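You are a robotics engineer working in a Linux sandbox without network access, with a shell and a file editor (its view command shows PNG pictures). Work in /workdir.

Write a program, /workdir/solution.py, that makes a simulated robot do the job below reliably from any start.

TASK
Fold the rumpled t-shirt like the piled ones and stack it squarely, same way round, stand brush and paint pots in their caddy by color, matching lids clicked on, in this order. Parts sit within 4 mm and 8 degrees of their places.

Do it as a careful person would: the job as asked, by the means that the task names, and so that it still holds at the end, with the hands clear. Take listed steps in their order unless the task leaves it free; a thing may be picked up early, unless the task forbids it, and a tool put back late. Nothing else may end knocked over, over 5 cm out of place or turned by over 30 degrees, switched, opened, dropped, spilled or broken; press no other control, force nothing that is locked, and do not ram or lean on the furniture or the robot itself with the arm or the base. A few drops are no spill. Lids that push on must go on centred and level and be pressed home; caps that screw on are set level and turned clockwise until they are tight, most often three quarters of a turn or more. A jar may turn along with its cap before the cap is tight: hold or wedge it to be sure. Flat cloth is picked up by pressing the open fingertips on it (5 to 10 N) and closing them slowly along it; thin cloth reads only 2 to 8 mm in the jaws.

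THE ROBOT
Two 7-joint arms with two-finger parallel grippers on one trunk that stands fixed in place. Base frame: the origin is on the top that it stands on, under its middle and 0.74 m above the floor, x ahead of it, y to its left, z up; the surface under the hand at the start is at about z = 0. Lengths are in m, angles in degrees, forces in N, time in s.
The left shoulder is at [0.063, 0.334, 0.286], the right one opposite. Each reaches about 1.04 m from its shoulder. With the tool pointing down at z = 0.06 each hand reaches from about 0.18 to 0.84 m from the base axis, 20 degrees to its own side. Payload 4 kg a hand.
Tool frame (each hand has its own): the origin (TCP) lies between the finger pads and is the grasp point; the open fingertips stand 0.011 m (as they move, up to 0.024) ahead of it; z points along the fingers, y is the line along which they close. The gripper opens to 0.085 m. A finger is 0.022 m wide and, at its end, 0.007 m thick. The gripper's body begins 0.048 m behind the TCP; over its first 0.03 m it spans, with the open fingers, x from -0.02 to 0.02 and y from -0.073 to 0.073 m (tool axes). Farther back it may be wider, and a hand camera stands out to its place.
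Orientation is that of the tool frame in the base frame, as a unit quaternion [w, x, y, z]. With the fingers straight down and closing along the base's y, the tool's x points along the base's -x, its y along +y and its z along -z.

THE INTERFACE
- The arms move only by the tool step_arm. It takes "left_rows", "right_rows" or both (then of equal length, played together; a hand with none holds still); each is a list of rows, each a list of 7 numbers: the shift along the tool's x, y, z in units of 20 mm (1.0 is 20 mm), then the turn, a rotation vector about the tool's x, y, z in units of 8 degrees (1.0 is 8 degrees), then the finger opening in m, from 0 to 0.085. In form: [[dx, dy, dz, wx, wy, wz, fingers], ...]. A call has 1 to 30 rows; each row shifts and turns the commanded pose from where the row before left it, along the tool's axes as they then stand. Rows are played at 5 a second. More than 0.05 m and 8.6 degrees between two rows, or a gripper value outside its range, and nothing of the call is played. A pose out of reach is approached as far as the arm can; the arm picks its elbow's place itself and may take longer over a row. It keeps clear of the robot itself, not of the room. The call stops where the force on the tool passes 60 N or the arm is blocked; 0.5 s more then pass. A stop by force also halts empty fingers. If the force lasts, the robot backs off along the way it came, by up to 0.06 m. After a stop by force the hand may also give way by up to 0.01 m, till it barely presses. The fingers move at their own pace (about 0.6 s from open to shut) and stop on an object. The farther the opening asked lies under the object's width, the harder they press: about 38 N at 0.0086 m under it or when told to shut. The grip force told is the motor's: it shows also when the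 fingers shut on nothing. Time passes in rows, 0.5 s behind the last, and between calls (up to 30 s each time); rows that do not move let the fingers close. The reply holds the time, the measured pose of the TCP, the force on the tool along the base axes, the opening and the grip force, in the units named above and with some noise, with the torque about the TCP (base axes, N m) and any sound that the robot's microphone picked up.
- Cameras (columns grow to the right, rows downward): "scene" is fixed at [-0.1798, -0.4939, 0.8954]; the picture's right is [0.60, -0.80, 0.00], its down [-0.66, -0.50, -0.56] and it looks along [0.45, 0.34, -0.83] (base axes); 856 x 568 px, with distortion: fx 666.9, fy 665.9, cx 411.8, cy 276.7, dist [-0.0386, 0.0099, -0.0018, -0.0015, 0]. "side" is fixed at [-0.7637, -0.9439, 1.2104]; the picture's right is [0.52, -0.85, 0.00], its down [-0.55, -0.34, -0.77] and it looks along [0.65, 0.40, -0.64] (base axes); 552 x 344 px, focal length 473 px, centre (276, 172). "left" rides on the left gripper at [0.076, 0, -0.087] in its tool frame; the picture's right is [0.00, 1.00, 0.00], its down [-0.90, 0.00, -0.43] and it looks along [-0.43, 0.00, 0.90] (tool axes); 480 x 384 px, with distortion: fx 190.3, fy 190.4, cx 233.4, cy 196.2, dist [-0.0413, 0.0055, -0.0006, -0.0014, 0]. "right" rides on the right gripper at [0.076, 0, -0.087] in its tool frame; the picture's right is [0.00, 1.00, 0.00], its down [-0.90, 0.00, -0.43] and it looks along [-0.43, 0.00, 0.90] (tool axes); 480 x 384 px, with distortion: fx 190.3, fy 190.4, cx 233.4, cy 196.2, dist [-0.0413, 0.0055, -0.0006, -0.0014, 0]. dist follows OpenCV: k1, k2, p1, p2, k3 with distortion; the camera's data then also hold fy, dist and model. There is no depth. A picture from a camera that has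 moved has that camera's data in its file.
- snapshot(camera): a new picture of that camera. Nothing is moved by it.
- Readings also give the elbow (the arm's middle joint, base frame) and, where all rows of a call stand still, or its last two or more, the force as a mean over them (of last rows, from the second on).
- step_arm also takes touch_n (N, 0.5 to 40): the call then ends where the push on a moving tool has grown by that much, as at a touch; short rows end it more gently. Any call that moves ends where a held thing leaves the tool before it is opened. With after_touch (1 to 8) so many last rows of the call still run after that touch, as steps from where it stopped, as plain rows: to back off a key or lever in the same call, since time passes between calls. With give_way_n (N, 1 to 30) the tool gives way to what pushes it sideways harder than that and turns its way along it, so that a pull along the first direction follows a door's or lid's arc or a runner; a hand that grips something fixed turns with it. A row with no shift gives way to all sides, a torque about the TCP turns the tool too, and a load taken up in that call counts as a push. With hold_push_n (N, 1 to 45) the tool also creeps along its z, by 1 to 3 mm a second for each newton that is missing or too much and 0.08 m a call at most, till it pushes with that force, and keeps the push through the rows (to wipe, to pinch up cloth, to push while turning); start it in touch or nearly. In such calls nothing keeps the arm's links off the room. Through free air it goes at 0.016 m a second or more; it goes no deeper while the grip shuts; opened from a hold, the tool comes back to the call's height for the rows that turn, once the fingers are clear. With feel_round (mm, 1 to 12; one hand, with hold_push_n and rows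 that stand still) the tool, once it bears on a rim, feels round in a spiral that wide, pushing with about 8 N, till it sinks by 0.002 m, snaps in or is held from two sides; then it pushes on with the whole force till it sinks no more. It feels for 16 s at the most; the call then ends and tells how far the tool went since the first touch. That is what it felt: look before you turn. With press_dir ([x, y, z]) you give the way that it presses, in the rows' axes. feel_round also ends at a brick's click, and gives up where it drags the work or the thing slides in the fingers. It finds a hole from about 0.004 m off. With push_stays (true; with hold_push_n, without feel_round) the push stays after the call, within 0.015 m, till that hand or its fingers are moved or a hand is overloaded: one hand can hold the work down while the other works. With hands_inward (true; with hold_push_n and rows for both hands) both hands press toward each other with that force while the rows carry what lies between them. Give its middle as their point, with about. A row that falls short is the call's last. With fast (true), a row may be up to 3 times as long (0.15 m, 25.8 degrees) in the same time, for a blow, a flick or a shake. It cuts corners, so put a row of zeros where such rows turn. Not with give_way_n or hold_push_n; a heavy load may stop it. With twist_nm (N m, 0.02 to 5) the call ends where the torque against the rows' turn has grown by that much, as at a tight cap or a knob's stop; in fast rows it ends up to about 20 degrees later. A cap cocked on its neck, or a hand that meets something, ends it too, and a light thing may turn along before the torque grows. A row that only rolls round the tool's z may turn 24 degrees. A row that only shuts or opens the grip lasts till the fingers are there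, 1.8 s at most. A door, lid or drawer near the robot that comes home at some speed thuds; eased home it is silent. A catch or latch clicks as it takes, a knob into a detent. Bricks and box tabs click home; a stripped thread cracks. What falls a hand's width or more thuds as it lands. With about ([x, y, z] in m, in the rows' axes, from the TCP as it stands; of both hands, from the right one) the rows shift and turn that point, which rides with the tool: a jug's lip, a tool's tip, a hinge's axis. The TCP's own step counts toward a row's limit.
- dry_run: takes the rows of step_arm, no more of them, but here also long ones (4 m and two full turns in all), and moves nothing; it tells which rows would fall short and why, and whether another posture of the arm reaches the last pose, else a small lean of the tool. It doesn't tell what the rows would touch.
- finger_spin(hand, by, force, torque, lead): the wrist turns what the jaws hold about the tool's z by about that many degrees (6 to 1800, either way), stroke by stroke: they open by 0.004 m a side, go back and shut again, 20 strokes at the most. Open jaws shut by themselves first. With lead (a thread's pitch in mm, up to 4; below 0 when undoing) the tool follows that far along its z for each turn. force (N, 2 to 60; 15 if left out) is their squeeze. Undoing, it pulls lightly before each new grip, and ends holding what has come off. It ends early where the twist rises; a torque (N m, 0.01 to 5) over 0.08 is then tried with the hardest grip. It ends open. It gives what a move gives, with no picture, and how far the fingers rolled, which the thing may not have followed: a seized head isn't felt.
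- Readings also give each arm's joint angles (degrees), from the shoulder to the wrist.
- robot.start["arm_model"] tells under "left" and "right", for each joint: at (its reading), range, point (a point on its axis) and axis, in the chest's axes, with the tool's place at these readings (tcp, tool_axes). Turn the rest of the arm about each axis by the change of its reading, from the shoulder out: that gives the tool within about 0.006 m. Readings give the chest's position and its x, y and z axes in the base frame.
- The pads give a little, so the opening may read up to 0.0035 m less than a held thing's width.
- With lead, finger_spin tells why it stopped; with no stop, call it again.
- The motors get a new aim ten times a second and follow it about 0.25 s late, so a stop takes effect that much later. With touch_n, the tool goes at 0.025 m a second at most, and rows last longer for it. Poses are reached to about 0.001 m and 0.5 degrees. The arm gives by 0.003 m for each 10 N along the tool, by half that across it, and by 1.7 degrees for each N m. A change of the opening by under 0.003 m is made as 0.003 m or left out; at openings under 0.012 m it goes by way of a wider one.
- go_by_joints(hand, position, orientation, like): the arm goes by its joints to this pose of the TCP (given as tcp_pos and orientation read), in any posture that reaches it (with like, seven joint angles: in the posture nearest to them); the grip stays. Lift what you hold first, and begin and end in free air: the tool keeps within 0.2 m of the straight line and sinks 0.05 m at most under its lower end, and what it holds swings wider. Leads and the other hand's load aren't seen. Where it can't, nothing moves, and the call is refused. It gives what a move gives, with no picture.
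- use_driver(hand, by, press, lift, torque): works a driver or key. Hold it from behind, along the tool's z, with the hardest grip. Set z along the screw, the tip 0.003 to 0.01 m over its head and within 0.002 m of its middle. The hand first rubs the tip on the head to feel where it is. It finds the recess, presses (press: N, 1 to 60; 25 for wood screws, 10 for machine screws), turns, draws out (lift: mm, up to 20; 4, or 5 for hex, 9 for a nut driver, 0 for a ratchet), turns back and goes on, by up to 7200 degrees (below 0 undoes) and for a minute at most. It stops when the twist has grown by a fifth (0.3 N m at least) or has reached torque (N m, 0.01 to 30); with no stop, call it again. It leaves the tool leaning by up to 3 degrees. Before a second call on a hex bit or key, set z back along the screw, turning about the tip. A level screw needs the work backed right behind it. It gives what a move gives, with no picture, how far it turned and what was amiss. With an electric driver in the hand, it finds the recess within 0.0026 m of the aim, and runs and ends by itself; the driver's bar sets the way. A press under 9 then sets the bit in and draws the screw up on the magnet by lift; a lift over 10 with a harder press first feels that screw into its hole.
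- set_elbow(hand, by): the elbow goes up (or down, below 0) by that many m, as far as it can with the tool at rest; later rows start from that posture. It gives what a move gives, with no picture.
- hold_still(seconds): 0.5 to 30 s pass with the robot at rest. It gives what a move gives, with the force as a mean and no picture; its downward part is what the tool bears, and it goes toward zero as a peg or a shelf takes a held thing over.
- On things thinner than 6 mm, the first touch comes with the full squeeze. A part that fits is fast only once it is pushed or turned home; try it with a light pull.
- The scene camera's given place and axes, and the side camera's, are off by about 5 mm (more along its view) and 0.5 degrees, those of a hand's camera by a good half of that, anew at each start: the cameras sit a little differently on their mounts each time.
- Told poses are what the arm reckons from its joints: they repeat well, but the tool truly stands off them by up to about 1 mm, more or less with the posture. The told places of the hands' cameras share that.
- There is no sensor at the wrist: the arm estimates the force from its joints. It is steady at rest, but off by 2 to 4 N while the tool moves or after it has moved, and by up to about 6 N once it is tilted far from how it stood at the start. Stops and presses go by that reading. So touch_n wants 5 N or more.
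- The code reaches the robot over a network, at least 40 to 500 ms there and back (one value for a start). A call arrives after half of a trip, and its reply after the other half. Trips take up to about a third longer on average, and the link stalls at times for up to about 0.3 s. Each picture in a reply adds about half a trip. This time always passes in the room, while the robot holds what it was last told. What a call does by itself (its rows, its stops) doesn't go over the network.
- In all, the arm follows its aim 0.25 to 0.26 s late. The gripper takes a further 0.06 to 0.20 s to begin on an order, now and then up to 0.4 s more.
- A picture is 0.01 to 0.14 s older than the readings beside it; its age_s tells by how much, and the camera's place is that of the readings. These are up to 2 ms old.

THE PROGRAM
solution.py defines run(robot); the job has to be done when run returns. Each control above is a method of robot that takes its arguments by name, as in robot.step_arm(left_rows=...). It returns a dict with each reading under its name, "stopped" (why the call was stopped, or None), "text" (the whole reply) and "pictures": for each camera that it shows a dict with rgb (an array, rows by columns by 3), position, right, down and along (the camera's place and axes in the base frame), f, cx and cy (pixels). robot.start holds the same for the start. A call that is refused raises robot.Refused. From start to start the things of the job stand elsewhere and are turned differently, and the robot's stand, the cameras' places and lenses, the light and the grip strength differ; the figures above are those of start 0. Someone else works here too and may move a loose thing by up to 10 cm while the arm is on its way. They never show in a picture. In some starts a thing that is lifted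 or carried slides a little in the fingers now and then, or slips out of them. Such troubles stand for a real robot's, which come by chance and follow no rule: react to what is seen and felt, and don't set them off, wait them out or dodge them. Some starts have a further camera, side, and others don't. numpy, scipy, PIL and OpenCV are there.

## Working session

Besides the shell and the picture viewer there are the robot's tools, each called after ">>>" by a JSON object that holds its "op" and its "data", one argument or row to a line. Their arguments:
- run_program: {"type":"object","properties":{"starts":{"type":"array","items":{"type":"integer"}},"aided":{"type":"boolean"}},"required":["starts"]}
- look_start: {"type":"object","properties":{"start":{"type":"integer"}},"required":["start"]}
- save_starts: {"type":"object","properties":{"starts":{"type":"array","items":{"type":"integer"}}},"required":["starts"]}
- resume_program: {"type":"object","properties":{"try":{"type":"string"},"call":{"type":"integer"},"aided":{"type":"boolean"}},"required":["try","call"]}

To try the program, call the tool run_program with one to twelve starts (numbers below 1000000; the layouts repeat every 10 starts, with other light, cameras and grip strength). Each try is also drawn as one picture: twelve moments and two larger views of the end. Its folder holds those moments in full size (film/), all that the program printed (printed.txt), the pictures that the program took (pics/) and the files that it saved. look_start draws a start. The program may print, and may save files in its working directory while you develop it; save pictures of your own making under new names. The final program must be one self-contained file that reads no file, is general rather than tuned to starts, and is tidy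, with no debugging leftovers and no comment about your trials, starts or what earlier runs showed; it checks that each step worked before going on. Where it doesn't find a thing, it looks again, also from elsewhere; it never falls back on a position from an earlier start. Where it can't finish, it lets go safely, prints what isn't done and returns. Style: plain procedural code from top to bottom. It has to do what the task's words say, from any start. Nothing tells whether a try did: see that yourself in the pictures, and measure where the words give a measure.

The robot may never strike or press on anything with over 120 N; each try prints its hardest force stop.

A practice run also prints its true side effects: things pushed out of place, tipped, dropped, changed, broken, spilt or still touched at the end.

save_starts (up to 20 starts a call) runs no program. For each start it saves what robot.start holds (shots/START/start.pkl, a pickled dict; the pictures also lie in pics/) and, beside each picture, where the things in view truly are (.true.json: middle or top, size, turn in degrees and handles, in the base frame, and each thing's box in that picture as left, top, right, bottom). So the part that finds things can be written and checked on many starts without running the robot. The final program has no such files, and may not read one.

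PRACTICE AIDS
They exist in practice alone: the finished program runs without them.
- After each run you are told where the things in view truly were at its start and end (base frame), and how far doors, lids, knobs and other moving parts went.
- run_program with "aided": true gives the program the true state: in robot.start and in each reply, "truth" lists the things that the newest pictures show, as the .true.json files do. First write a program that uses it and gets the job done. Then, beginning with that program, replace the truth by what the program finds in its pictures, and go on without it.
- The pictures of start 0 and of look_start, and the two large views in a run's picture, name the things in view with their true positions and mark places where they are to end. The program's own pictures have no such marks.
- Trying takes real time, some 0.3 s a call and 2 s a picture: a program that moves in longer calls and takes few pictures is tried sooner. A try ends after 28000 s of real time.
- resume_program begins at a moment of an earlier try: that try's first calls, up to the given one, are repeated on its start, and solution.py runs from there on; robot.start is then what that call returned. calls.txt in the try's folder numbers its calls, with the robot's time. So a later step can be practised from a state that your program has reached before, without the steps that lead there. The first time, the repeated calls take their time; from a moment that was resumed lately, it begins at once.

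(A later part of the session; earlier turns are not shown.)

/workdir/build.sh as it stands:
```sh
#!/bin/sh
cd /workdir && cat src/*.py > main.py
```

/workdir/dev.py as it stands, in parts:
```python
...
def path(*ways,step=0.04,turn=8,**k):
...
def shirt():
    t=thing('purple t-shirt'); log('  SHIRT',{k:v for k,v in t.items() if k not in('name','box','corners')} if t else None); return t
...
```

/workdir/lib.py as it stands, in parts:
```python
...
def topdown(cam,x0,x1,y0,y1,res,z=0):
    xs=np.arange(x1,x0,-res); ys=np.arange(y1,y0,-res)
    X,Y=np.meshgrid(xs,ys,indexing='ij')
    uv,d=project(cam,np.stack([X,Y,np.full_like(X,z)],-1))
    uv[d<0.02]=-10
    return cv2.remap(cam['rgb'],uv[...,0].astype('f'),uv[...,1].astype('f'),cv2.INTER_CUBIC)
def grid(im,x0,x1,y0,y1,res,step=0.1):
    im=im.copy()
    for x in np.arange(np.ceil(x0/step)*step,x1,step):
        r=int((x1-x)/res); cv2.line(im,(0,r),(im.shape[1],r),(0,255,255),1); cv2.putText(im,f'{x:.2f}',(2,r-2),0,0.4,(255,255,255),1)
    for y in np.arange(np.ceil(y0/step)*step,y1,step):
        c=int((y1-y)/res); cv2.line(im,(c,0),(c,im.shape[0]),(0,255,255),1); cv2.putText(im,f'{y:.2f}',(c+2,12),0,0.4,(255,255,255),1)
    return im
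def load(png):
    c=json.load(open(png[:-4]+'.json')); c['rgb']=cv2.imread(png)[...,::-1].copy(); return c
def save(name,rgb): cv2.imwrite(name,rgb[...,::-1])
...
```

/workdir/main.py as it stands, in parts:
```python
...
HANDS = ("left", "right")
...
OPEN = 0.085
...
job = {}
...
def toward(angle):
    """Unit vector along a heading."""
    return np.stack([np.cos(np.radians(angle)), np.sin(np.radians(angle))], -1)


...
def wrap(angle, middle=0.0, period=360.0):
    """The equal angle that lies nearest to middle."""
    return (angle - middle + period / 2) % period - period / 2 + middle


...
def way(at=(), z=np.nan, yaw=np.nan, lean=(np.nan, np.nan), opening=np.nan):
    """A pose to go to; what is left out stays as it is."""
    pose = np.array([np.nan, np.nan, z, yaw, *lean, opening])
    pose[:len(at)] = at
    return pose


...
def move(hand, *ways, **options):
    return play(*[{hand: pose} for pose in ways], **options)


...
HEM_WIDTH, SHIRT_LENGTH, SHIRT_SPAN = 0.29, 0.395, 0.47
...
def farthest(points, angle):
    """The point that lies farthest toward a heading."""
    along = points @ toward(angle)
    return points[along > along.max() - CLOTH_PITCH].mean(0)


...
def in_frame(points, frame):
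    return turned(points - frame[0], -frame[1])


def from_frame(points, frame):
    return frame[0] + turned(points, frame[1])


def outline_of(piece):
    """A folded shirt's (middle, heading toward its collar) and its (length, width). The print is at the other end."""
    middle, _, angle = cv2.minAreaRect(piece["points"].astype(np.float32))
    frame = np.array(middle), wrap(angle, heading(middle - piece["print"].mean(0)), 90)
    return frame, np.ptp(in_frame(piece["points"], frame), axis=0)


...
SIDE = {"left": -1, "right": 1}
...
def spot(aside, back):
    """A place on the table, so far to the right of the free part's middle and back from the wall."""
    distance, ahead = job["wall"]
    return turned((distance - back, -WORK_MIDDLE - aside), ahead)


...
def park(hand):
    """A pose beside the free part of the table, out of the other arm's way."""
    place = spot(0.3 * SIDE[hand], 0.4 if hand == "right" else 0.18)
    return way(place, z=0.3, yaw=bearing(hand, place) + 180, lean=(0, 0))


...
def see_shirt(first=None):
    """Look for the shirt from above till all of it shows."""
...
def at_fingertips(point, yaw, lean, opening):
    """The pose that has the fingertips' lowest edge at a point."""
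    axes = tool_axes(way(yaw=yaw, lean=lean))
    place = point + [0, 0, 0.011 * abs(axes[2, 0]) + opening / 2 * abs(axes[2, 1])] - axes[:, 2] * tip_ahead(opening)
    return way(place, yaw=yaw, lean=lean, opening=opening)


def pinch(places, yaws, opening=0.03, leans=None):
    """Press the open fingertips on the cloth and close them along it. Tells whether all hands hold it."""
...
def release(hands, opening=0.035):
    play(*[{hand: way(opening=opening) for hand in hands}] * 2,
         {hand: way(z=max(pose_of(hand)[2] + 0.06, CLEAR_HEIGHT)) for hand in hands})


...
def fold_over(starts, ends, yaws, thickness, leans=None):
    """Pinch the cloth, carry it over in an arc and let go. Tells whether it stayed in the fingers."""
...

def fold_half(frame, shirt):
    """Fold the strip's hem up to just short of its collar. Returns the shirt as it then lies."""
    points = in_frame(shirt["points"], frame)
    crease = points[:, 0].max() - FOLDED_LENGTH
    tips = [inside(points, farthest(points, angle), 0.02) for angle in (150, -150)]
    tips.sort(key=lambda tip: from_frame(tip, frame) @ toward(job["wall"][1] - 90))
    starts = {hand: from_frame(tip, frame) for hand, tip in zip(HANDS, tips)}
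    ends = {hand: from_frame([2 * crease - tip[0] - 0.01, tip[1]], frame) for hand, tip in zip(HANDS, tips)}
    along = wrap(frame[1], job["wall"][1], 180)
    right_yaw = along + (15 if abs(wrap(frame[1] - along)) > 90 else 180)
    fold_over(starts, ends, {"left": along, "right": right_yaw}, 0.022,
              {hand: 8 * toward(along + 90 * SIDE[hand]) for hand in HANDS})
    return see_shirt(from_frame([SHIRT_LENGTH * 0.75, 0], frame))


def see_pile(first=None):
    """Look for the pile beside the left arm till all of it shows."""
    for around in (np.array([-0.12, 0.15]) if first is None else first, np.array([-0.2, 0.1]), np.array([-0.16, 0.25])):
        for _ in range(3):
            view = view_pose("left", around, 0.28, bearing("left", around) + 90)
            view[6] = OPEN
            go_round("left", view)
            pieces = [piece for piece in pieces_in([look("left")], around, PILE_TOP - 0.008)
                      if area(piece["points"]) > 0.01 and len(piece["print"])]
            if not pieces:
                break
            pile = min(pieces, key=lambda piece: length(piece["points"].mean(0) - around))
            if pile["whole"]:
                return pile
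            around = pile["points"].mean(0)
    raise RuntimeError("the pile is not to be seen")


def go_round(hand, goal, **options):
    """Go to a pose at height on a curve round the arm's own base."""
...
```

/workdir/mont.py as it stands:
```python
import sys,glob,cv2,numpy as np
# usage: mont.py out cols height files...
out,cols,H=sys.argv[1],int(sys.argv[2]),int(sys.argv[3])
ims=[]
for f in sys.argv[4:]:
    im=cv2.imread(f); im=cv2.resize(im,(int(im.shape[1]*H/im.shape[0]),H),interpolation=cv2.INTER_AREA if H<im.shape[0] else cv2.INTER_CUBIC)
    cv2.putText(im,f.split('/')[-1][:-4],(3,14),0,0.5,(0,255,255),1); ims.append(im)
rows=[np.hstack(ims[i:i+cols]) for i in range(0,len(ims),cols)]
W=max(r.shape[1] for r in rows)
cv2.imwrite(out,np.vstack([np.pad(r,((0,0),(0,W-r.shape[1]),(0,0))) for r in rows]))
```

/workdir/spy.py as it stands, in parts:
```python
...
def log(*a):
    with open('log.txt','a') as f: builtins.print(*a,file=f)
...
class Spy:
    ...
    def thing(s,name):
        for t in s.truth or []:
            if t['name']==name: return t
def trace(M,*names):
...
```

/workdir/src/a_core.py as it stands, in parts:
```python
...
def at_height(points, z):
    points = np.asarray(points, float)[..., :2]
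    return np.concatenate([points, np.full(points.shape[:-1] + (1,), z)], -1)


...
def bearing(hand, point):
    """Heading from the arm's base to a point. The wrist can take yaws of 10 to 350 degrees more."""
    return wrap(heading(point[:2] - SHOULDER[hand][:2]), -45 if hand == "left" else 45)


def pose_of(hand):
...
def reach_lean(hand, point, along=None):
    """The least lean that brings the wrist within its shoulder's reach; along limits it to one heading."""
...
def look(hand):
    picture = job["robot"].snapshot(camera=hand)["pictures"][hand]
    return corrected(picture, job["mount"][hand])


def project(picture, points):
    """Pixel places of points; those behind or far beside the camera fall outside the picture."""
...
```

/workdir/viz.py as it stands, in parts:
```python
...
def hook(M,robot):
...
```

View /workdir/v/a.png

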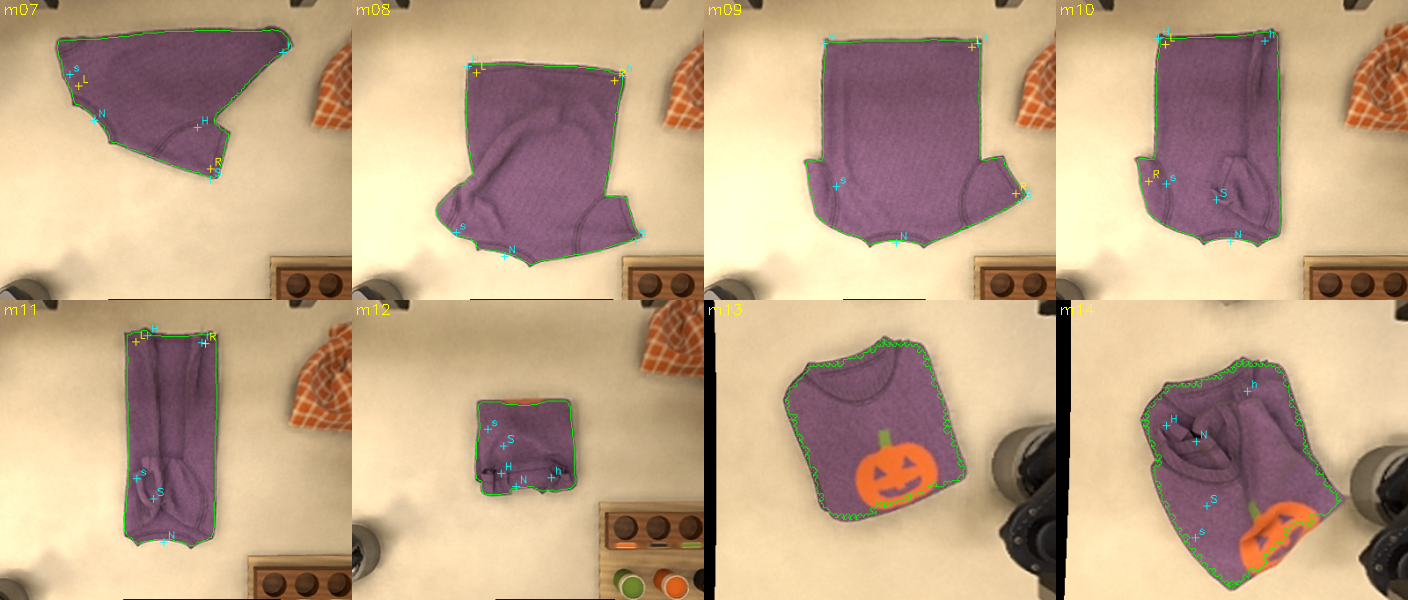

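```bash
cd /workdir; grep -E "WALL_IN|FRAME_OF" runs/022_start0/log.txt | cut -c1-250 | tail -3; python mont.py v/a.png 2 420 runs/022_start0/pics/116_scene.png runs/022_start0/film/11_289s.png runs/022_start0/pics/106_left.png runs/022_start0/pics/119_left.png
```

```text
FRAME_OF <(11152, 2)> 22.5000 ([0.3411 0.2191], [ 0.4162 -0.0798]) -> ([0.3786 0.0697], -8.7814)
FRAME_OF <(15662, 2)> 222.0000 ([ 0.6167 -0.0198], [0.4346 0.1874]) -> ([0.5257 0.0838], -138.6865)
FRAME_OF <(17634, 2)> 226.5000 ([0.664  0.0192], [0.4694 0.2126]) -> ([0.5667 0.1159], -134.3810)
```

View /workdir/v/a.png

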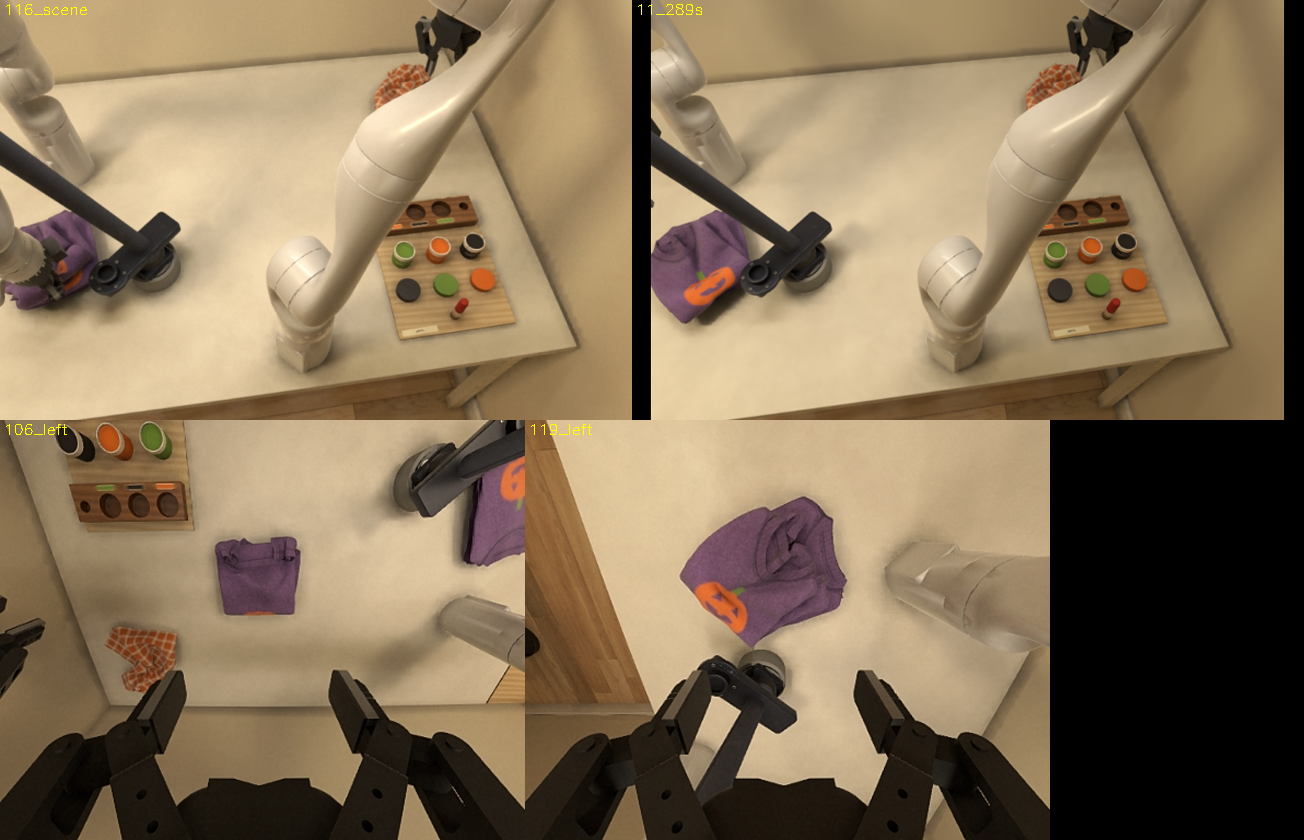

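```bash
cd /workdir; grep -E "WALL" runs/022_start0/log.txt | cut -c1-250 | tail -3
python - <<'E'
import re
p='src/b2_shirt_do.py'; s=open(p).read()
a=s.index('def fold_half'); b=s.index('def see_pile')
s=s[:a]+'''def fold_half(frame, shirt):
    """Fold the strip's hem up to just short of its collar. Returns the shirt as it then lies."""
    points = in_frame(shirt["points"], frame)
    corners = [farthest(points, angle) for angle in (150, -150)]
    corners.sort(key=lambda corner: from_frame(corner, frame) @ toward(job["wall"][1] - 90))
    starts, ends = {}, {}
    for hand, corner in zip(HANDS, corners):
        across = corner[1] - np.sign(corner[1]) * 0.027
        starts[hand] = from_frame([points[abs(points[:, 1] - across) < 0.01, 0].min() + 0.013, across], frame)
        ends[hand] = from_frame([points[:, 0].max() - 0.035, across], frame)
    across = wrap(frame[1], job["wall"][1], 180) + 90
    fold_over(starts, ends, dict.fromkeys(HANDS, across), 0.02,
              {hand: -10 * SIDE[hand] * toward(across + 180) for hand in HANDS})
    return see_shirt(from_frame([SHIRT_LENGTH * 0.75, 0], frame))


'''+s[b:]
open(p,'w').write(s)
E
./build.sh
cat > devinit.py <<'E'
import sys; sys.path.insert(0,'/workdir')
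import main as M, viz
from main import *
from spy import *
def init(robot,wall=None,opening=None):
    robot=Spy(robot); viz.hook(M,robot)
    job.update(robot=robot,readings=dict(robot.start),opening=opening or {h:OPEN for h in HANDS},mount={h:np.zeros(6) for h in HANDS},sounds=[],caddy=None,labels=None,seated=[],wall=wall)
    job['last seen']={}
    return robot
def shot(robot,cam,name):
    r=robot.snapshot(camera=cam); cv2.imwrite(name+'.png',r['pictures'][cam]['rgb'][...,::-1])
    t=robot.thing('purple t-shirt')
    if t: log('T',name,{k:t.get(k) for k in('centre','top_z','own_corners','neck','lies_open')})
    return r['pictures'][cam]
E
cat > solution.py <<'E'
import sys; sys.path.insert(0,'/workdir')
from devinit import *
trace(M,'outline_of','fold_over')
def run(robot):
    robot=init(robot,(0.58,45))
    frame=np.array([0.5667,0.1159]),-134.381
    sh=see_shirt(from_frame([0.2,0],frame))
    sh=fold_half(frame,sh)
    pts=in_frame(sh['points'],frame); log('EXT',pts.min(0),pts.max(0))
    move('right',way(spot(0.27,0.3),z=0.12,yaw=135,lean=toward(135)*35))
    shot(robot,'right','side0')
E
```

```text
WALL_IN <pic> -> (0.5760, 45)
```

>>> {"op": "resume_program", "data": {
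  "try": "022_start0",
  "call": 72,
  "aided": true
}}

```text
start 0: the program ran to its end; ended at 261 s after 12 calls; force stops 0; side effects: none; picture: runs/023_start0/film.png
truly, at the start (base frame, m): purple t-shirt middle [0.14, -0.099, 0.032], its own corners (two of the hem, then the upper outer ends) [[0.094, -0.18, 0.004], [0.162, -0.13, 0.001], [0.242, -0.096, 0.003], [0.052, -0.063, 0.009]], the middle of its top edge [0.165, -0.012, 0.01], 22% lying open; orange paint pot middle [0.364, -0.435, 0.028], turned -45.0 degrees; black paint pot middle [0.415, -0.486, 0.028], turned -45.0 degrees; green paint pot middle [0.313, -0.384, 0.028], turned -45.0 degrees; stencil brush middle [0.272, -0.527, 0.042], turned -45.0 degrees; orange pot lid middle [0.37, -0.537, 0.012], turned -45.0 degrees; black pot lid middle [0.262, -0.429, 0.012], turned -45.0 degrees; green pot lid middle [0.316, -0.483, 0.012], turned -45.0 degrees; paint caddy middle [0.428, -0.371, 0.018], turned -45.0 degrees; paint board middle [0.357, -0.442, 0.003], turned -45.0 degrees; orange napkin middle [0.737, -0.148, 0.014], its own corners [[0.801, -0.157, 0.001], [0.782, -0.065, 0.004], [0.633, -0.167, 0.001], [0.773, -0.258, 0.001]], 34% lying open
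truly, at the end (base frame, m): purple t-shirt middle [0.376, -0.063, 0.014], its own corners (two of the hem, then the upper outer ends) [[0.279, -0.108, 0.004], [0.348, -0.176, 0.006], [0.342, -0.055, 0.013], [0.345, -0.011, 0.02]], the middle of its top edge [0.304, -0.124, 0.002], 26% lying open; orange paint pot middle [0.364, -0.435, 0.028], turned -45.0 degrees; black paint pot middle [0.415, -0.486, 0.028], turned -45.0 degrees; green paint pot middle [0.313, -0.384, 0.028], turned -45.0 degrees; stencil brush middle [0.272, -0.527, 0.042], turned -45.0 degrees; orange pot lid middle [0.37, -0.537, 0.012], turned -45.0 degrees; black pot lid middle [0.262, -0.429, 0.012], turned -45.0 degrees; green pot lid middle [0.316, -0.483, 0.012], turned -45.0 degrees; orange napkin middle [0.737, -0.148, 0.014], its own corners [[0.801, -0.157, 0.001], [0.782, -0.065, 0.004], [0.633, -0.167, 0.001], [0.773, -0.258, 0.001]], 34% lying open; paint caddy middle [0.428, -0.371, 0.018], turned -45.0 degrees; paint board middle [0.357, -0.442, 0.003], turned -45.0 degrees
```

```bash
cd /workdir; R=runs/023_start0; cat $R/log.txt | cut -c1-300; python mont.py v/a.png 3 400 $R/m01.png $R/m02.png $R/side0.png
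```

```text
#1 t=238.8 rt=2  l[0.4211, -0.032, 0.4014] F[1.4, 0.2, 0.0] o=0.0851/0.1 q3=-31 r[0.5377, -0.2825, 0.3] F[-0.2, 0.5, 0.6] o=0.0851/0.0 q3=-35  
#2 snap left
MAP 1
TRUTH {'centre': [0.425, -0.011, 0.008], 'top_z': 0.039, 'lies_open': 0.52}
#3 t=243.0 rt=8  l[0.5281, 0.1663, 0.0417] F[-1.6, 1.7, 2.9] o=0.03/0.2 q3=-8 r[0.597, 0.0829, 0.0412] F[1.4, -2.1, -1.3] o=0.03/0.1 q3=-22  
#4 t=245.4 rt=20  l[0.5281, 0.1639, 0.0295] F[-2.7, 1.7, 10.1] o=0.0028/37.5 q3=-9 r[0.5996, 0.0831, 0.0304] F[1.5, -4.2, 8.1] o=0.0036/38.4 q3=-22  
PINCH {'left': array([0.5305, 0.1609]), 'right': array([0.5956, 0.086 ])} ({'left': 135.619, 'right': 135.619},) True
#5 t=249.8 rt=60  l[0.2851, -0.082, 0.0422] F[-2.3, 5.5, 6.2] o=0.0028/38.4 q3=-0 r[0.3611, -0.158, 0.0416] F[2.0, -5.2, 0.1] o=0.0036/37.5 q3=-24  
#6 t=251.9 rt=73  l[0.2849, -0.0825, 0.1184] F[-3.7, 8.1, 2.8] o=0.0347/0.1 q3=-3 r[0.3614, -0.1577, 0.1202] F[4.9, -7.0, -3.7] o=0.0356/0.1 q3=-30  
FOLD_OVER <pic> <pic> <pic> 0.0200 <pic> -> True
#7 t=255.2 rt=78  l[0.3606, -0.1106, 0.3988] F[-1.0, -0.1, 0.5] o=0.0851/0.0 q3=-25 r[0.5338, -0.2775, 0.305] F[0.4, 0.0, 0.8] o=0.0356/0.0 q3=-38  
#8 t=256.2 rt=79  r[0.5376, -0.2833, 0.2996] F[0.6, 0.5, 1.7] o=0.0356/0.1 q3=-38  
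#9 t=257.2 rt=80  l[0.3545, -0.1011, 0.3998] F[1.4, 0.5, 1.2] o=0.0851/0.1 q3=-26  
#10 snap left
MAP 2
TRUTH {'centre': [0.376, -0.063, 0.014], 'top_z': 0.043, 'lies_open': 0.26}
EXT [ 0.1681 -0.0923] [0.3638 0.077 ]
#11 t=260.4 rt=84  r[0.5873, -0.1893, 0.1203] F[-2.8, -0.1, 0.7] o=0.0356/0.0 q3=-28  
#12 snap right
T side0 {'centre': [0.376, -0.063, 0.014], 'top_z': 0.043, 'own_corners': [[0.279, -0.108, 0.004], [0.348, -0.176, 0.006], [0.342, -0.055, 0.013], [0.345, -0.011, 0.02]], 'neck': [0.304, -0.124, 0.002], 'lies_open': 0.26}
```

View /workdir/v/a.png

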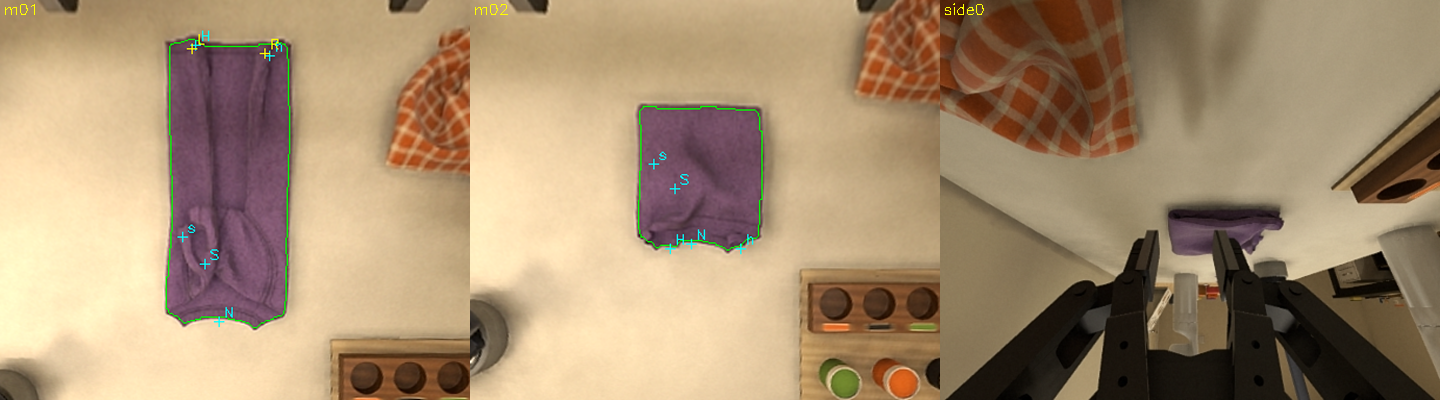

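```bash
cd /workdir; tail -13 runs/023_start0/calls.txt | head -13 | tr '\n' ';'; echo; python - <<'E'
import json,glob
for k in range(10):
    for f in sorted(glob.glob(f'shots/{k}/pics/*.true.json')):
        d=json.load(open(f))
        th=d if isinstance(d,list) else d.get('things',d)
        if k==0 and 'scene' in f: print([t['name'] for t in th])
        r=[(t['name'],t.get('centre'),t.get('yaw'),t.get('size')) for t in th if 'shirt' in t['name'] and 'purple t-shirt'!=t['name']]
        if r: print(k,f[-18:],r); break
E
python - <<'E'
import sys; sys.path.insert(0,'/workdir')
from lib import *
ims=[]
for k in range(10):
    c=load(f'/workdir/shots/{k}/pics/000_scene.png')
    im=topdown(c,-0.35,0.15,-0.12,0.38,0.0018,z=0.04); im=grid(im,-0.35,0.15,-0.12,0.38,0.0018); ims.append(im[:277,:277])
save('/workdir/v/a.png',np.vstack([np.hstack(ims[:5]),np.hstack(ims[5:])]))
E
```

```text
72 236.3 s snapshot;73 238.8 s step_arm;74 239.1 s snapshot;75 243.0 s step_arm;76 245.4 s step_arm;77 249.8 s step_arm;78 251.9 s step_arm;79 255.2 s step_arm;80 256.2 s step_arm;81 257.2 s step_arm;82 257.5 s snapshot;83 260.4 s step_arm;84 260.7 s snapshot;
['purple t-shirt', 'orange paint pot', 'black paint pot', 'green paint pot', 'stencil brush', 'orange pot lid', 'black pot lid', 'green pot lid', 'paint caddy', 'paint board', 'orange napkin']
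```

View /workdir/v/a.png

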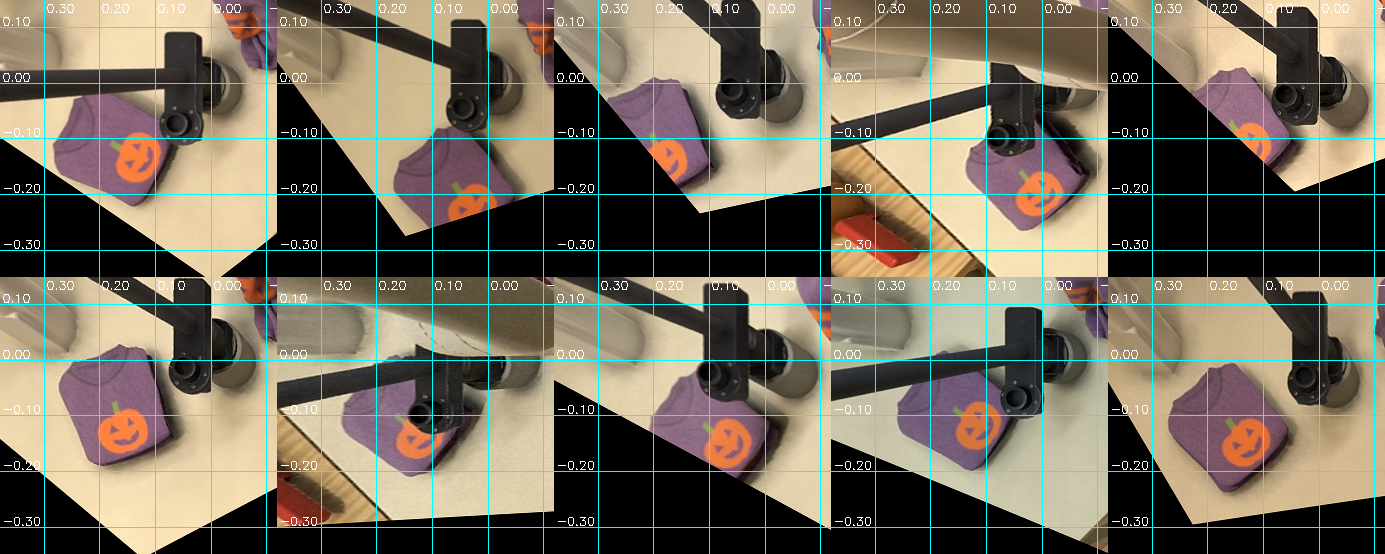

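```bash
cd /workdir; python - <<'E'
import sys; sys.path.insert(0,'/workdir')
from lib import *
P=[(-.07,.065),(-.044,.049),(-.023,.065),(-.08,.072),(-.026,.058),(-.021,.051),(-.095,.114),(-.021,.096),(-.068,.049),(-.039,.031)]
A=np.zeros((3,3));b=np.zeros(3);L=[]
for k,p in enumerate(P):
    c=load(f'shots/{k}/pics/000_scene.png'); o=np.array(c['position']); d=np.r_[p,0.04]-o; d/=np.linalg.norm(d)
    Q=np.eye(3)-np.outer(d,d); A+=Q; b+=Q@o; L.append((o,Q))
x=np.linalg.solve(A,b); print(x,[round(np.linalg.norm(Q@(x-o)),3) for o,Q in L])
ims=[]
for k in range(10):
    c=load(f'shots/{k}/pics/000_scene.png')
    im=topdown(c,-0.15,0.15,-0.15,0.15,0.0011,z=0.125); im=grid(im,-0.15,0.15,-0.15,0.15,0.0011,0.05); ims.append(im[:270,:270])
save('/workdir/v/a.png',np.vstack([np.hstack(ims[:5]),np.hstack(ims[5:])]))
E
```

```text
[-0.07295365  0.00788857  0.10390269] [np.float64(0.014), np.float64(0.007), np.float64(0.009), np.float64(0.011), np.float64(0.007), np.float64(0.013), np.float64(0.012), np.float64(0.007), np.float64(0.006), np.float64(0.011)]
```

View /workdir/v/a.png

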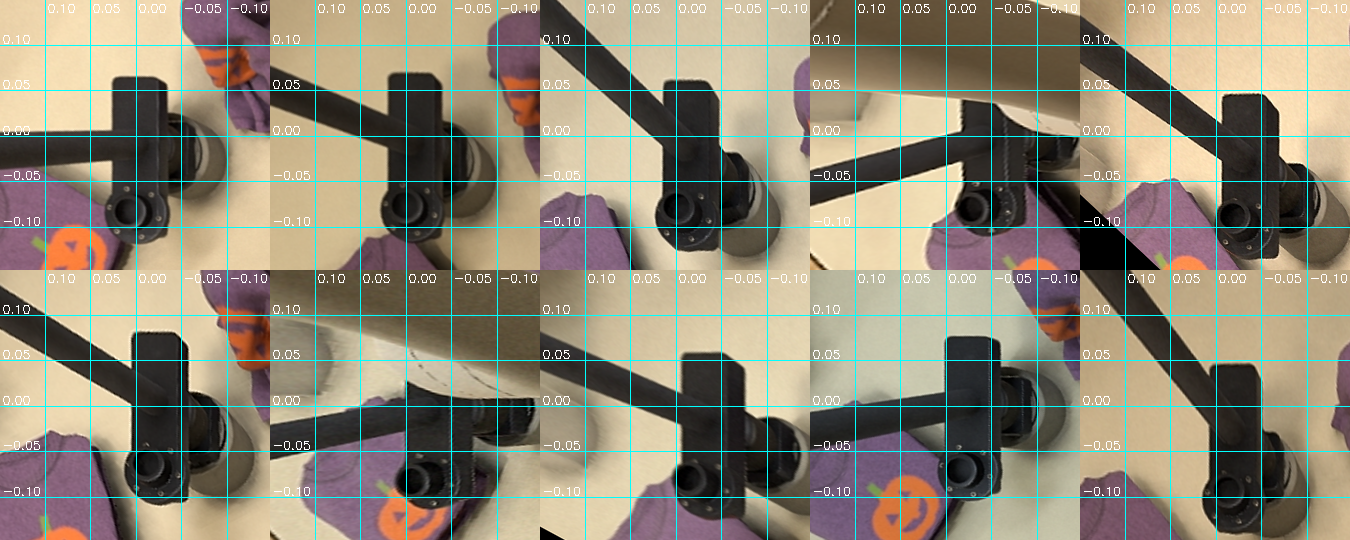

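```bash
cd /workdir; cat > solution.py <<'E'
import sys; sys.path.insert(0,'/workdir')
from devinit import *
trace(M,'outline_of','fold_over')
def run(robot):
    robot=init(robot,(0.576,45))
    frame=np.array([0.5667,0.1159]),-134.381
    sh=see_shirt(from_frame([0.3,0],frame))
    (middle,angle),size=(np.array([-0.1078,0.173]),64.72),[0.1848,0.1716]
    points=in_frame(sh['points'],frame)
    crease = points[points[:, 0] < points[:, 0].min() + 0.04]
    grip=np.array([points[abs(points[:,1])<0.03,0].min()+0.012,(crease[:,1].min()+crease[:,1].max())/2])
    place=from_frame(grip,frame); L=np.ptp(points[:,0]); log('GRIP',grip,place,L,bearing('left',place))
    move('left',way(place,z=0.15,yaw=-44,lean=(0,0))); log(pose_of('left'),job['readings']['left_joint angles'])
    yaw=pose_of('left')[3]
    move('right',way(spot(0.27,0.3),z=0.12,yaw=135,lean=toward(135)*45))
    pinch({'left':place},{'left':yaw},0.04); log(pose_of('left'),job['readings']['left_joint angles'])
    shot(robot,'right','a1')
    # lift on an arc about the collar edge
    ways=[way(from_frame(grip+[0.17*(1-np.cos(a)),0],frame),z=0.03+0.17*np.sin(a)) for a in np.radians([15,30,45,60,75,90])]
    move('left',*ways,way(z=0.27),stride=0.025)
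    shot(robot,'right','a2'); shot(robot,'scene','a3')
    move('right',park('right'))
    yaw=angle-90; hang=L-0.012; edge=middle+toward(angle)*size[0]/2
    P=lambda x,h,lean=0: at_fingertips(at_height(edge-toward(angle)*x,PILE_TOP+h),yaw,toward(angle)*lean,0)
    go_round('left',P(-0.025,hang+0.02),stride=0.025)
    shot(robot,'scene','a4')
    R=hang-0.02; end=size[0]-0.03
    ways=[P(-0.025,R)]+[P(-0.025+(end+0.025)*np.sin(a),0.02+(R-0.02)*np.cos(a),15*np.sin(a)) for a in np.radians([15,30,45,60,75,90])]
    move('left',*ways[:4],stride=0.02); shot(robot,'scene','a5')
    move('left',*ways[4:],stride=0.02); shot(robot,'scene','a6')
    release(['left'],0.04)
    M.outline_of(see_pile(middle)); shot(robot,'scene','a7')
E
```

```text
(no output)
```

>>> {"op": "resume_program", "data": {
  "try": "023_start0",
  "call": 82,
  "aided": true
}}

```text
start 0: the program ran to its end; ended at 295 s after 21 calls; force stops 0; side effects: none; picture: runs/024_start0/film.png
truly, at the start (base frame, m): purple t-shirt middle [0.14, -0.099, 0.032], its own corners (two of the hem, then the upper outer ends) [[0.094, -0.18, 0.004], [0.162, -0.13, 0.001], [0.242, -0.096, 0.003], [0.052, -0.063, 0.009]], the middle of its top edge [0.165, -0.012, 0.01], 22% lying open; orange paint pot middle [0.364, -0.435, 0.028], turned -45.0 degrees; black paint pot middle [0.415, -0.486, 0.028], turned -45.0 degrees; green paint pot middle [0.313, -0.384, 0.028], turned -45.0 degrees; stencil brush middle [0.272, -0.527, 0.042], turned -45.0 degrees; orange pot lid middle [0.37, -0.537, 0.012], turned -45.0 degrees; black pot lid middle [0.262, -0.429, 0.012], turned -45.0 degrees; green pot lid middle [0.316, -0.483, 0.012], turned -45.0 degrees; paint caddy middle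 [0.428, -0.371, 0.018], turned -45.0 degrees; paint board middle [0.357, -0.442, 0.003], turned -45.0 degrees; orange napkin middle [0.737, -0.148, 0.014], its own corners [[0.801, -0.157, 0.001], [0.782, -0.065, 0.004], [0.633, -0.167, 0.001], [0.773, -0.258, 0.001]], 34% lying open
truly, at the end (base frame, m): purple t-shirt middle [-0.112, 0.181, 0.059], its own corners (two of the hem, then the upper outer ends) [[-0.108, 0.241, 0.042], [-0.035, 0.242, 0.044], [-0.132, 0.226, 0.073], [-0.168, 0.218, 0.042]], the middle of its top edge [-0.082, 0.259, 0.045], 25% lying open; orange paint pot middle [0.364, -0.435, 0.028], turned -45.0 degrees; black paint pot middle [0.415, -0.486, 0.028], turned -45.0 degrees; green paint pot middle [0.313, -0.384, 0.028], turned -45.0 degrees; stencil brush middle [0.272, -0.527, 0.042], turned -45.0 degrees; orange pot lid middle [0.37, -0.537, 0.012], turned -45.0 degrees; black pot lid middle [0.262, -0.429, 0.012], turned -45.0 degrees; green pot lid middle [0.316, -0.483, 0.012], turned -45.0 degrees; folded purple t-shirt middle [-0.109, 0.174, 0.03], turned -25.0 degrees; folded purple t-shirt middle [-0.114, 0.183, 0.01], turned -28.0 degrees; paint caddy middle [0.428, -0.371, 0.018], turned -45.0 degrees; orange napkin middle [0.737, -0.148, 0.014], its own corners [[0.801, -0.157, 0.001], [0.782, -0.065, 0.004], [0.633, -0.167, 0.001], [0.773, -0.258, 0.001]], 34% lying open; paint board middle [0.357, -0.442, 0.003], turned -45.0 degrees
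```

```bash
cd /workdir; R=runs/024_start0; cat $R/log.txt | cut -c1-260; python - <<'E'
import cv2
R='/workdir/runs/024_start0/'
for n in (4,5,6,7):
    im=cv2.imread(R+f'a{n}.png'); cv2.imwrite(R+f'c{n}.png',im[130:460,0:330])
im=cv2.imread(R+'a3.png'); cv2.imwrite(R+'c3.png',im[20:350,230:560])
E
python mont.py v/a.png 4 330 $R/a1.png $R/a2.png $R/c3.png $R/c4.png $R/c5.png $R/c6.png $R/c7.png $R/m02.png
```

```text
#1 t=259.2 rt=2  l[0.3521, -0.1027, 0.4003] F[-0.1, -0.7, 1.4] o=0.0851/0.1 q3=-26 r[0.5344, -0.2856, 0.2998] F[2.0, 0.9, -0.1] o=0.0848/0.1 q3=-38  
#2 snap left
MAP 1
TRUTH {'centre': [0.376, -0.063, 0.014], 'top_z': 0.043, 'lies_open': 0.26}
GRIP [ 0.1809 -0.006 ] [ 0.4359 -0.0092] 0.19570347521518852 -42.62403590029561
#3 t=263.0 rt=7  l[0.4362, -0.0098, 0.1491] F[0.9, -0.3, 1.1] o=0.0851/0.1 q3=-44  
[  0.4362  -0.0098   0.1491 -44.4113  -0.2121   0.0866   0.085 ] [17.0, 43.2, -43.9, 86.3, 31.9, 63.7, 156.9]
#4 t=265.7 rt=10  r[0.576, -0.2041, 0.1489] F[-2.0, 0.3, 2.5] o=0.0848/0.0 q3=-30 STOP stopped in row 9 (right hand): the arm was blocked ['the right forearm leant on something, up to 24 N']
#5 t=267.2 rt=14  l[0.4357, -0.0084, 0.0378] F[0.7, -0.4, 0.9] o=0.0403/0.1 q3=-38  ['the right forearm leant on something, up to 6 N']
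#6 t=269.4 rt=28  l[0.4362, -0.0122, 0.0289] F[-1.6, -1.9, 10.9] o=0.0039/37.8 q3=-38  
[  0.4362  -0.0122   0.0289 -44.1559  -0.1923  -0.1692   0.    ] [20.3, 53.2, -37.5, 92.1, 40.0, 48.9, 150.4]
#7 snap right
T a1 {'centre': [0.386, -0.056, 0.012], 'top_z': 0.037, 'own_corners': [[0.289, -0.099, 0.005], [0.36, -0.169, 0.007], [0.353, -0.049, 0.013], [0.358, -0.005, 0.02]], 'neck': [0.313, -0.117, 0.002], 'lies_open': 0.25}
#8 t=273.7 rt=53  l[0.3157, -0.1285, 0.2641] F[0.6, 0.6, 0.7] o=0.0039/37.9 q3=-47  ['the right forearm leant on something, up to 5 N']
#9 snap right
T a2 {'centre': [0.311, -0.125, 0.158], 'top_z': 0.256, 'own_corners': [[0.255, -0.135, 0.059], [0.335, -0.16, 0.055], [0.306, -0.089, 0.13], [0.257, -0.083, 0.152]], 'neck': [0.311, -0.122, 0.073], 'lies_open': 0.12}
#10 snap scene
T a3 {'centre': [0.307, -0.129, 0.158], 'top_z': 0.255, 'own_corners': [[0.248, -0.144, 0.062], [0.326, -0.169, 0.055], [0.3, -0.094, 0.128], [0.252, -0.088, 0.152]], 'neck': [0.303, -0.13, 0.073], 'lies_open': 0.12}
#11 t=277.1 rt=70  r[0.5341, -0.2854, 0.2999] F[0.5, -0.6, 0.7] o=0.0848/0.0 q3=-38  
#12 t=283.4 rt=100  l[-0.0566, 0.2802, 0.2664] F[-0.5, 0.2, -0.1] o=0.0039/38.1 q3=-32  
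#13 snap scene
T a4 {'centre': [-0.066, 0.276, 0.16], 'top_z': 0.258, 'own_corners': [[-0.114, 0.233, 0.066], [-0.037, 0.243, 0.058], [-0.085, 0.306, 0.13], [-0.134, 0.282, 0.15]], 'neck': [-0.07, 0.272, 0.076], 'lies_open': 0.12}
#14 t=286.9 rt=119  l[-0.1128, 0.1589, 0.1851] F[1.7, 0.8, 1.2] o=0.0039/38.0 q3=-84  
#15 snap scene
T a5 {'centre': [-0.1, 0.204, 0.095], 'top_z': 0.177, 'own_corners': [[-0.108, 0.241, 0.042], [-0.031, 0.244, 0.042], [-0.118, 0.248, 0.084], [-0.164, 0.22, 0.066]], 'neck': [-0.071, 0.267, 0.038], 'lies_open': 0.18}
#16 t=289.7 rt=138  l[-0.1366, 0.1119, 0.0837] F[0.5, -1.8, 1.0] o=0.0039/37.4 q3=-105  
#17 snap scene
T a6 {'centre': [-0.112, 0.181, 0.058], 'top_z': 0.085, 'own_corners': [[-0.108, 0.241, 0.042], [-0.036, 0.242, 0.045], [-0.132, 0.225, 0.073], [-0.168, 0.218, 0.042]], 'neck': [-0.083, 0.259, 0.046], 'lies_open': 0.24}
#18 t=292.2 rt=154  l[-0.1372, 0.1121, 0.1435] F[1.4, -0.9, 0.2] o=0.04/0.0 q3=-98  
#19 t=293.9 rt=156  l[-0.0933, 0.157, 0.2806] F[1.1, -0.8, 0.8] o=0.0851/0.0 q3=-58  
#20 snap left
MAP 2
TRUTH {'centre': [-0.112, 0.181, 0.059], 'top_z': 0.085, 'lies_open': 0.25}
OUTLINE_OF <pic> -> (([-0.0998  0.1846], 65.6954), [0.2144 0.1775])
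#21 snap scene
T a7 {'centre': [-0.112, 0.181, 0.059], 'top_z': 0.085, 'own_corners': [[-0.108, 0.241, 0.042], [-0.035, 0.242, 0.044], [-0.132, 0.226, 0.073], [-0.168, 0.218, 0.042]], 'neck': [-0.082, 0.259, 0.045], 'lies_open': 0.25}
```

View /workdir/v/a.png

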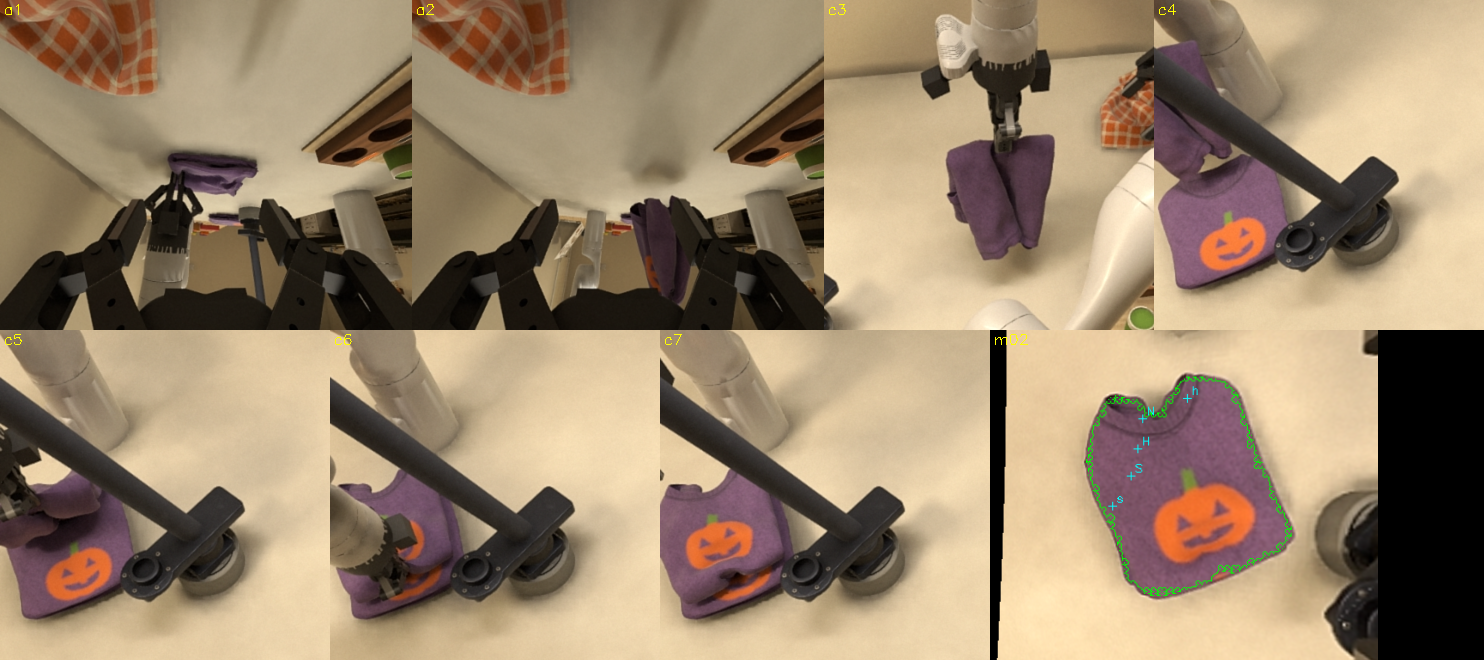

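```bash
cd /workdir; cat >> devinit.py <<'E'
def oblique(robot,middle,angle,name):
    """two slanting close views of the pile"""
    ims=[]
    for yaw,z in ((angle-90,0.17),(angle,0.17)):
        p=way(middle+toward(yaw)*(-0.05),z=z,yaw=yaw,lean=(0,0),opening=OPEN); p[4:6]=reach_lean('left',p[:3])
        move('left',p); pic=look('left')
        c=project(pic,at_height(middle,0.05)).astype(int); im=np.pad(pic['rgb'],((150,150),(150,150),(0,0)))
        ims.append(im[c[1]+30:c[1]+270,c[0]+30:c[0]+270])
    cv2.imwrite(name+'.png',np.hstack(ims)[...,::-1])
E
cat > solution.py <<'E'
import sys; sys.path.insert(0,'/workdir')
from devinit import *
trace(M,'outline_of','fold_over')
def run(robot):
    robot=init(robot,(0.576,45),{'left':0,'right':OPEN})
    (middle,angle),size=(np.array([-0.1078,0.173]),64.72),[0.1848,0.1716]
    L=0.196
    yaw=angle-90; hang=L-0.002; edge=middle+toward(angle)*size[0]/2
    P=lambda x,z,lean=20: at_fingertips(at_height(edge-toward(angle)*x,z),yaw,toward(angle)*lean,0)
    go_round('left',P(-0.06,0.25),stride=0.025); log(job['readings']['left_elbow'],job['readings']['left_joint angles'])
    move('left',P(-0.06,hang+0.005),P(0.0,hang-0.005),P(0.05,0.165),P(0.09,0.12),P(0.12,0.075),stride=0.02); shot(robot,'scene','a5'); log(job['readings']['left_elbow'],job['readings']['left_joint angles'])
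    move('left',P(size[0]-0.012,0.065),P(size[0]-0.012,0.052),stride=0.012); shot(robot,'scene','a6'); log(job['readings']['left_elbow'],job['readings']['left_joint angles'])
    release(['left'],0.04)
    M.outline_of(see_pile(middle)); shot(robot,'scene','a7')
    oblique(robot,middle,angle,'o')
E
grep -n "" runs/024_start0/calls.txt | sed -n '92,95p'
```

```text
92:92 274.5 s snapshot
93:93 277.1 s step_arm
94:94 283.4 s step_arm
95:95 283.7 s snapshot
```

>>> {"op": "resume_program", "data": {
  "try": "024_start0",
  "call": 93,
  "aided": true
}}

```text
start 0: the program ran to its end; ended at 303 s after 13 calls; force stops 0; side effects: none; picture: runs/025_start0/film.png
truly, at the start (base frame, m): purple t-shirt middle [0.14, -0.099, 0.032], its own corners (two of the hem, then the upper outer ends) [[0.094, -0.18, 0.004], [0.162, -0.13, 0.001], [0.242, -0.096, 0.003], [0.052, -0.063, 0.009]], the middle of its top edge [0.165, -0.012, 0.01], 22% lying open; orange paint pot middle [0.364, -0.435, 0.028], turned -45.0 degrees; black paint pot middle [0.415, -0.486, 0.028], turned -45.0 degrees; green paint pot middle [0.313, -0.384, 0.028], turned -45.0 degrees; stencil brush middle [0.272, -0.527, 0.042], turned -45.0 degrees; orange pot lid middle [0.37, -0.537, 0.012], turned -45.0 degrees; black pot lid middle [0.262, -0.429, 0.012], turned -45.0 degrees; green pot lid middle [0.316, -0.483, 0.012], turned -45.0 degrees; paint caddy middle [0.428, -0.371, 0.018], turned -45.0 degrees; paint board middle [0.357, -0.442, 0.003], turned -45.0 degrees; orange napkin middle [0.737, -0.148, 0.014], its own corners [[0.801, -0.157, 0.001], [0.782, -0.065, 0.004], [0.633, -0.167, 0.001], [0.773, -0.258, 0.001]], 34% lying open
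truly, at the end (base frame, m): purple t-shirt middle [-0.112, 0.172, 0.058], its own corners (two of the hem, then the upper outer ends) [[-0.092, 0.267, 0.042], [-0.003, 0.228, 0.048], [-0.136, 0.218, 0.068], [-0.167, 0.207, 0.042]], the middle of its top edge [-0.083, 0.245, 0.047], 25% lying open; orange paint pot middle [0.364, -0.435, 0.028], turned -45.0 degrees; black paint pot middle [0.415, -0.486, 0.028], turned -45.0 degrees; green paint pot middle [0.313, -0.384, 0.028], turned -45.0 degrees; stencil brush middle [0.272, -0.527, 0.042], turned -45.0 degrees; orange pot lid middle [0.37, -0.537, 0.012], turned -45.0 degrees; black pot lid middle [0.262, -0.429, 0.012], turned -45.0 degrees; green pot lid middle [0.316, -0.483, 0.012], turned -45.0 degrees; folded purple t-shirt middle [-0.109, 0.174, 0.03], turned -25.0 degrees; folded purple t-shirt middle [-0.114, 0.183, 0.01], turned -28.0 degrees; paint caddy middle [0.428, -0.371, 0.018], turned -45.0 degrees; orange napkin middle [0.737, -0.148, 0.014], its own corners [[0.801, -0.157, 0.001], [0.782, -0.065, 0.004], [0.633, -0.167, 0.001], [0.773, -0.258, 0.001]], 34% lying open; paint board middle [0.357, -0.442, 0.003], turned -45.0 degrees; red tape gun middle [-0.253, 0.499, 0.029], turned 55.0 degrees
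```

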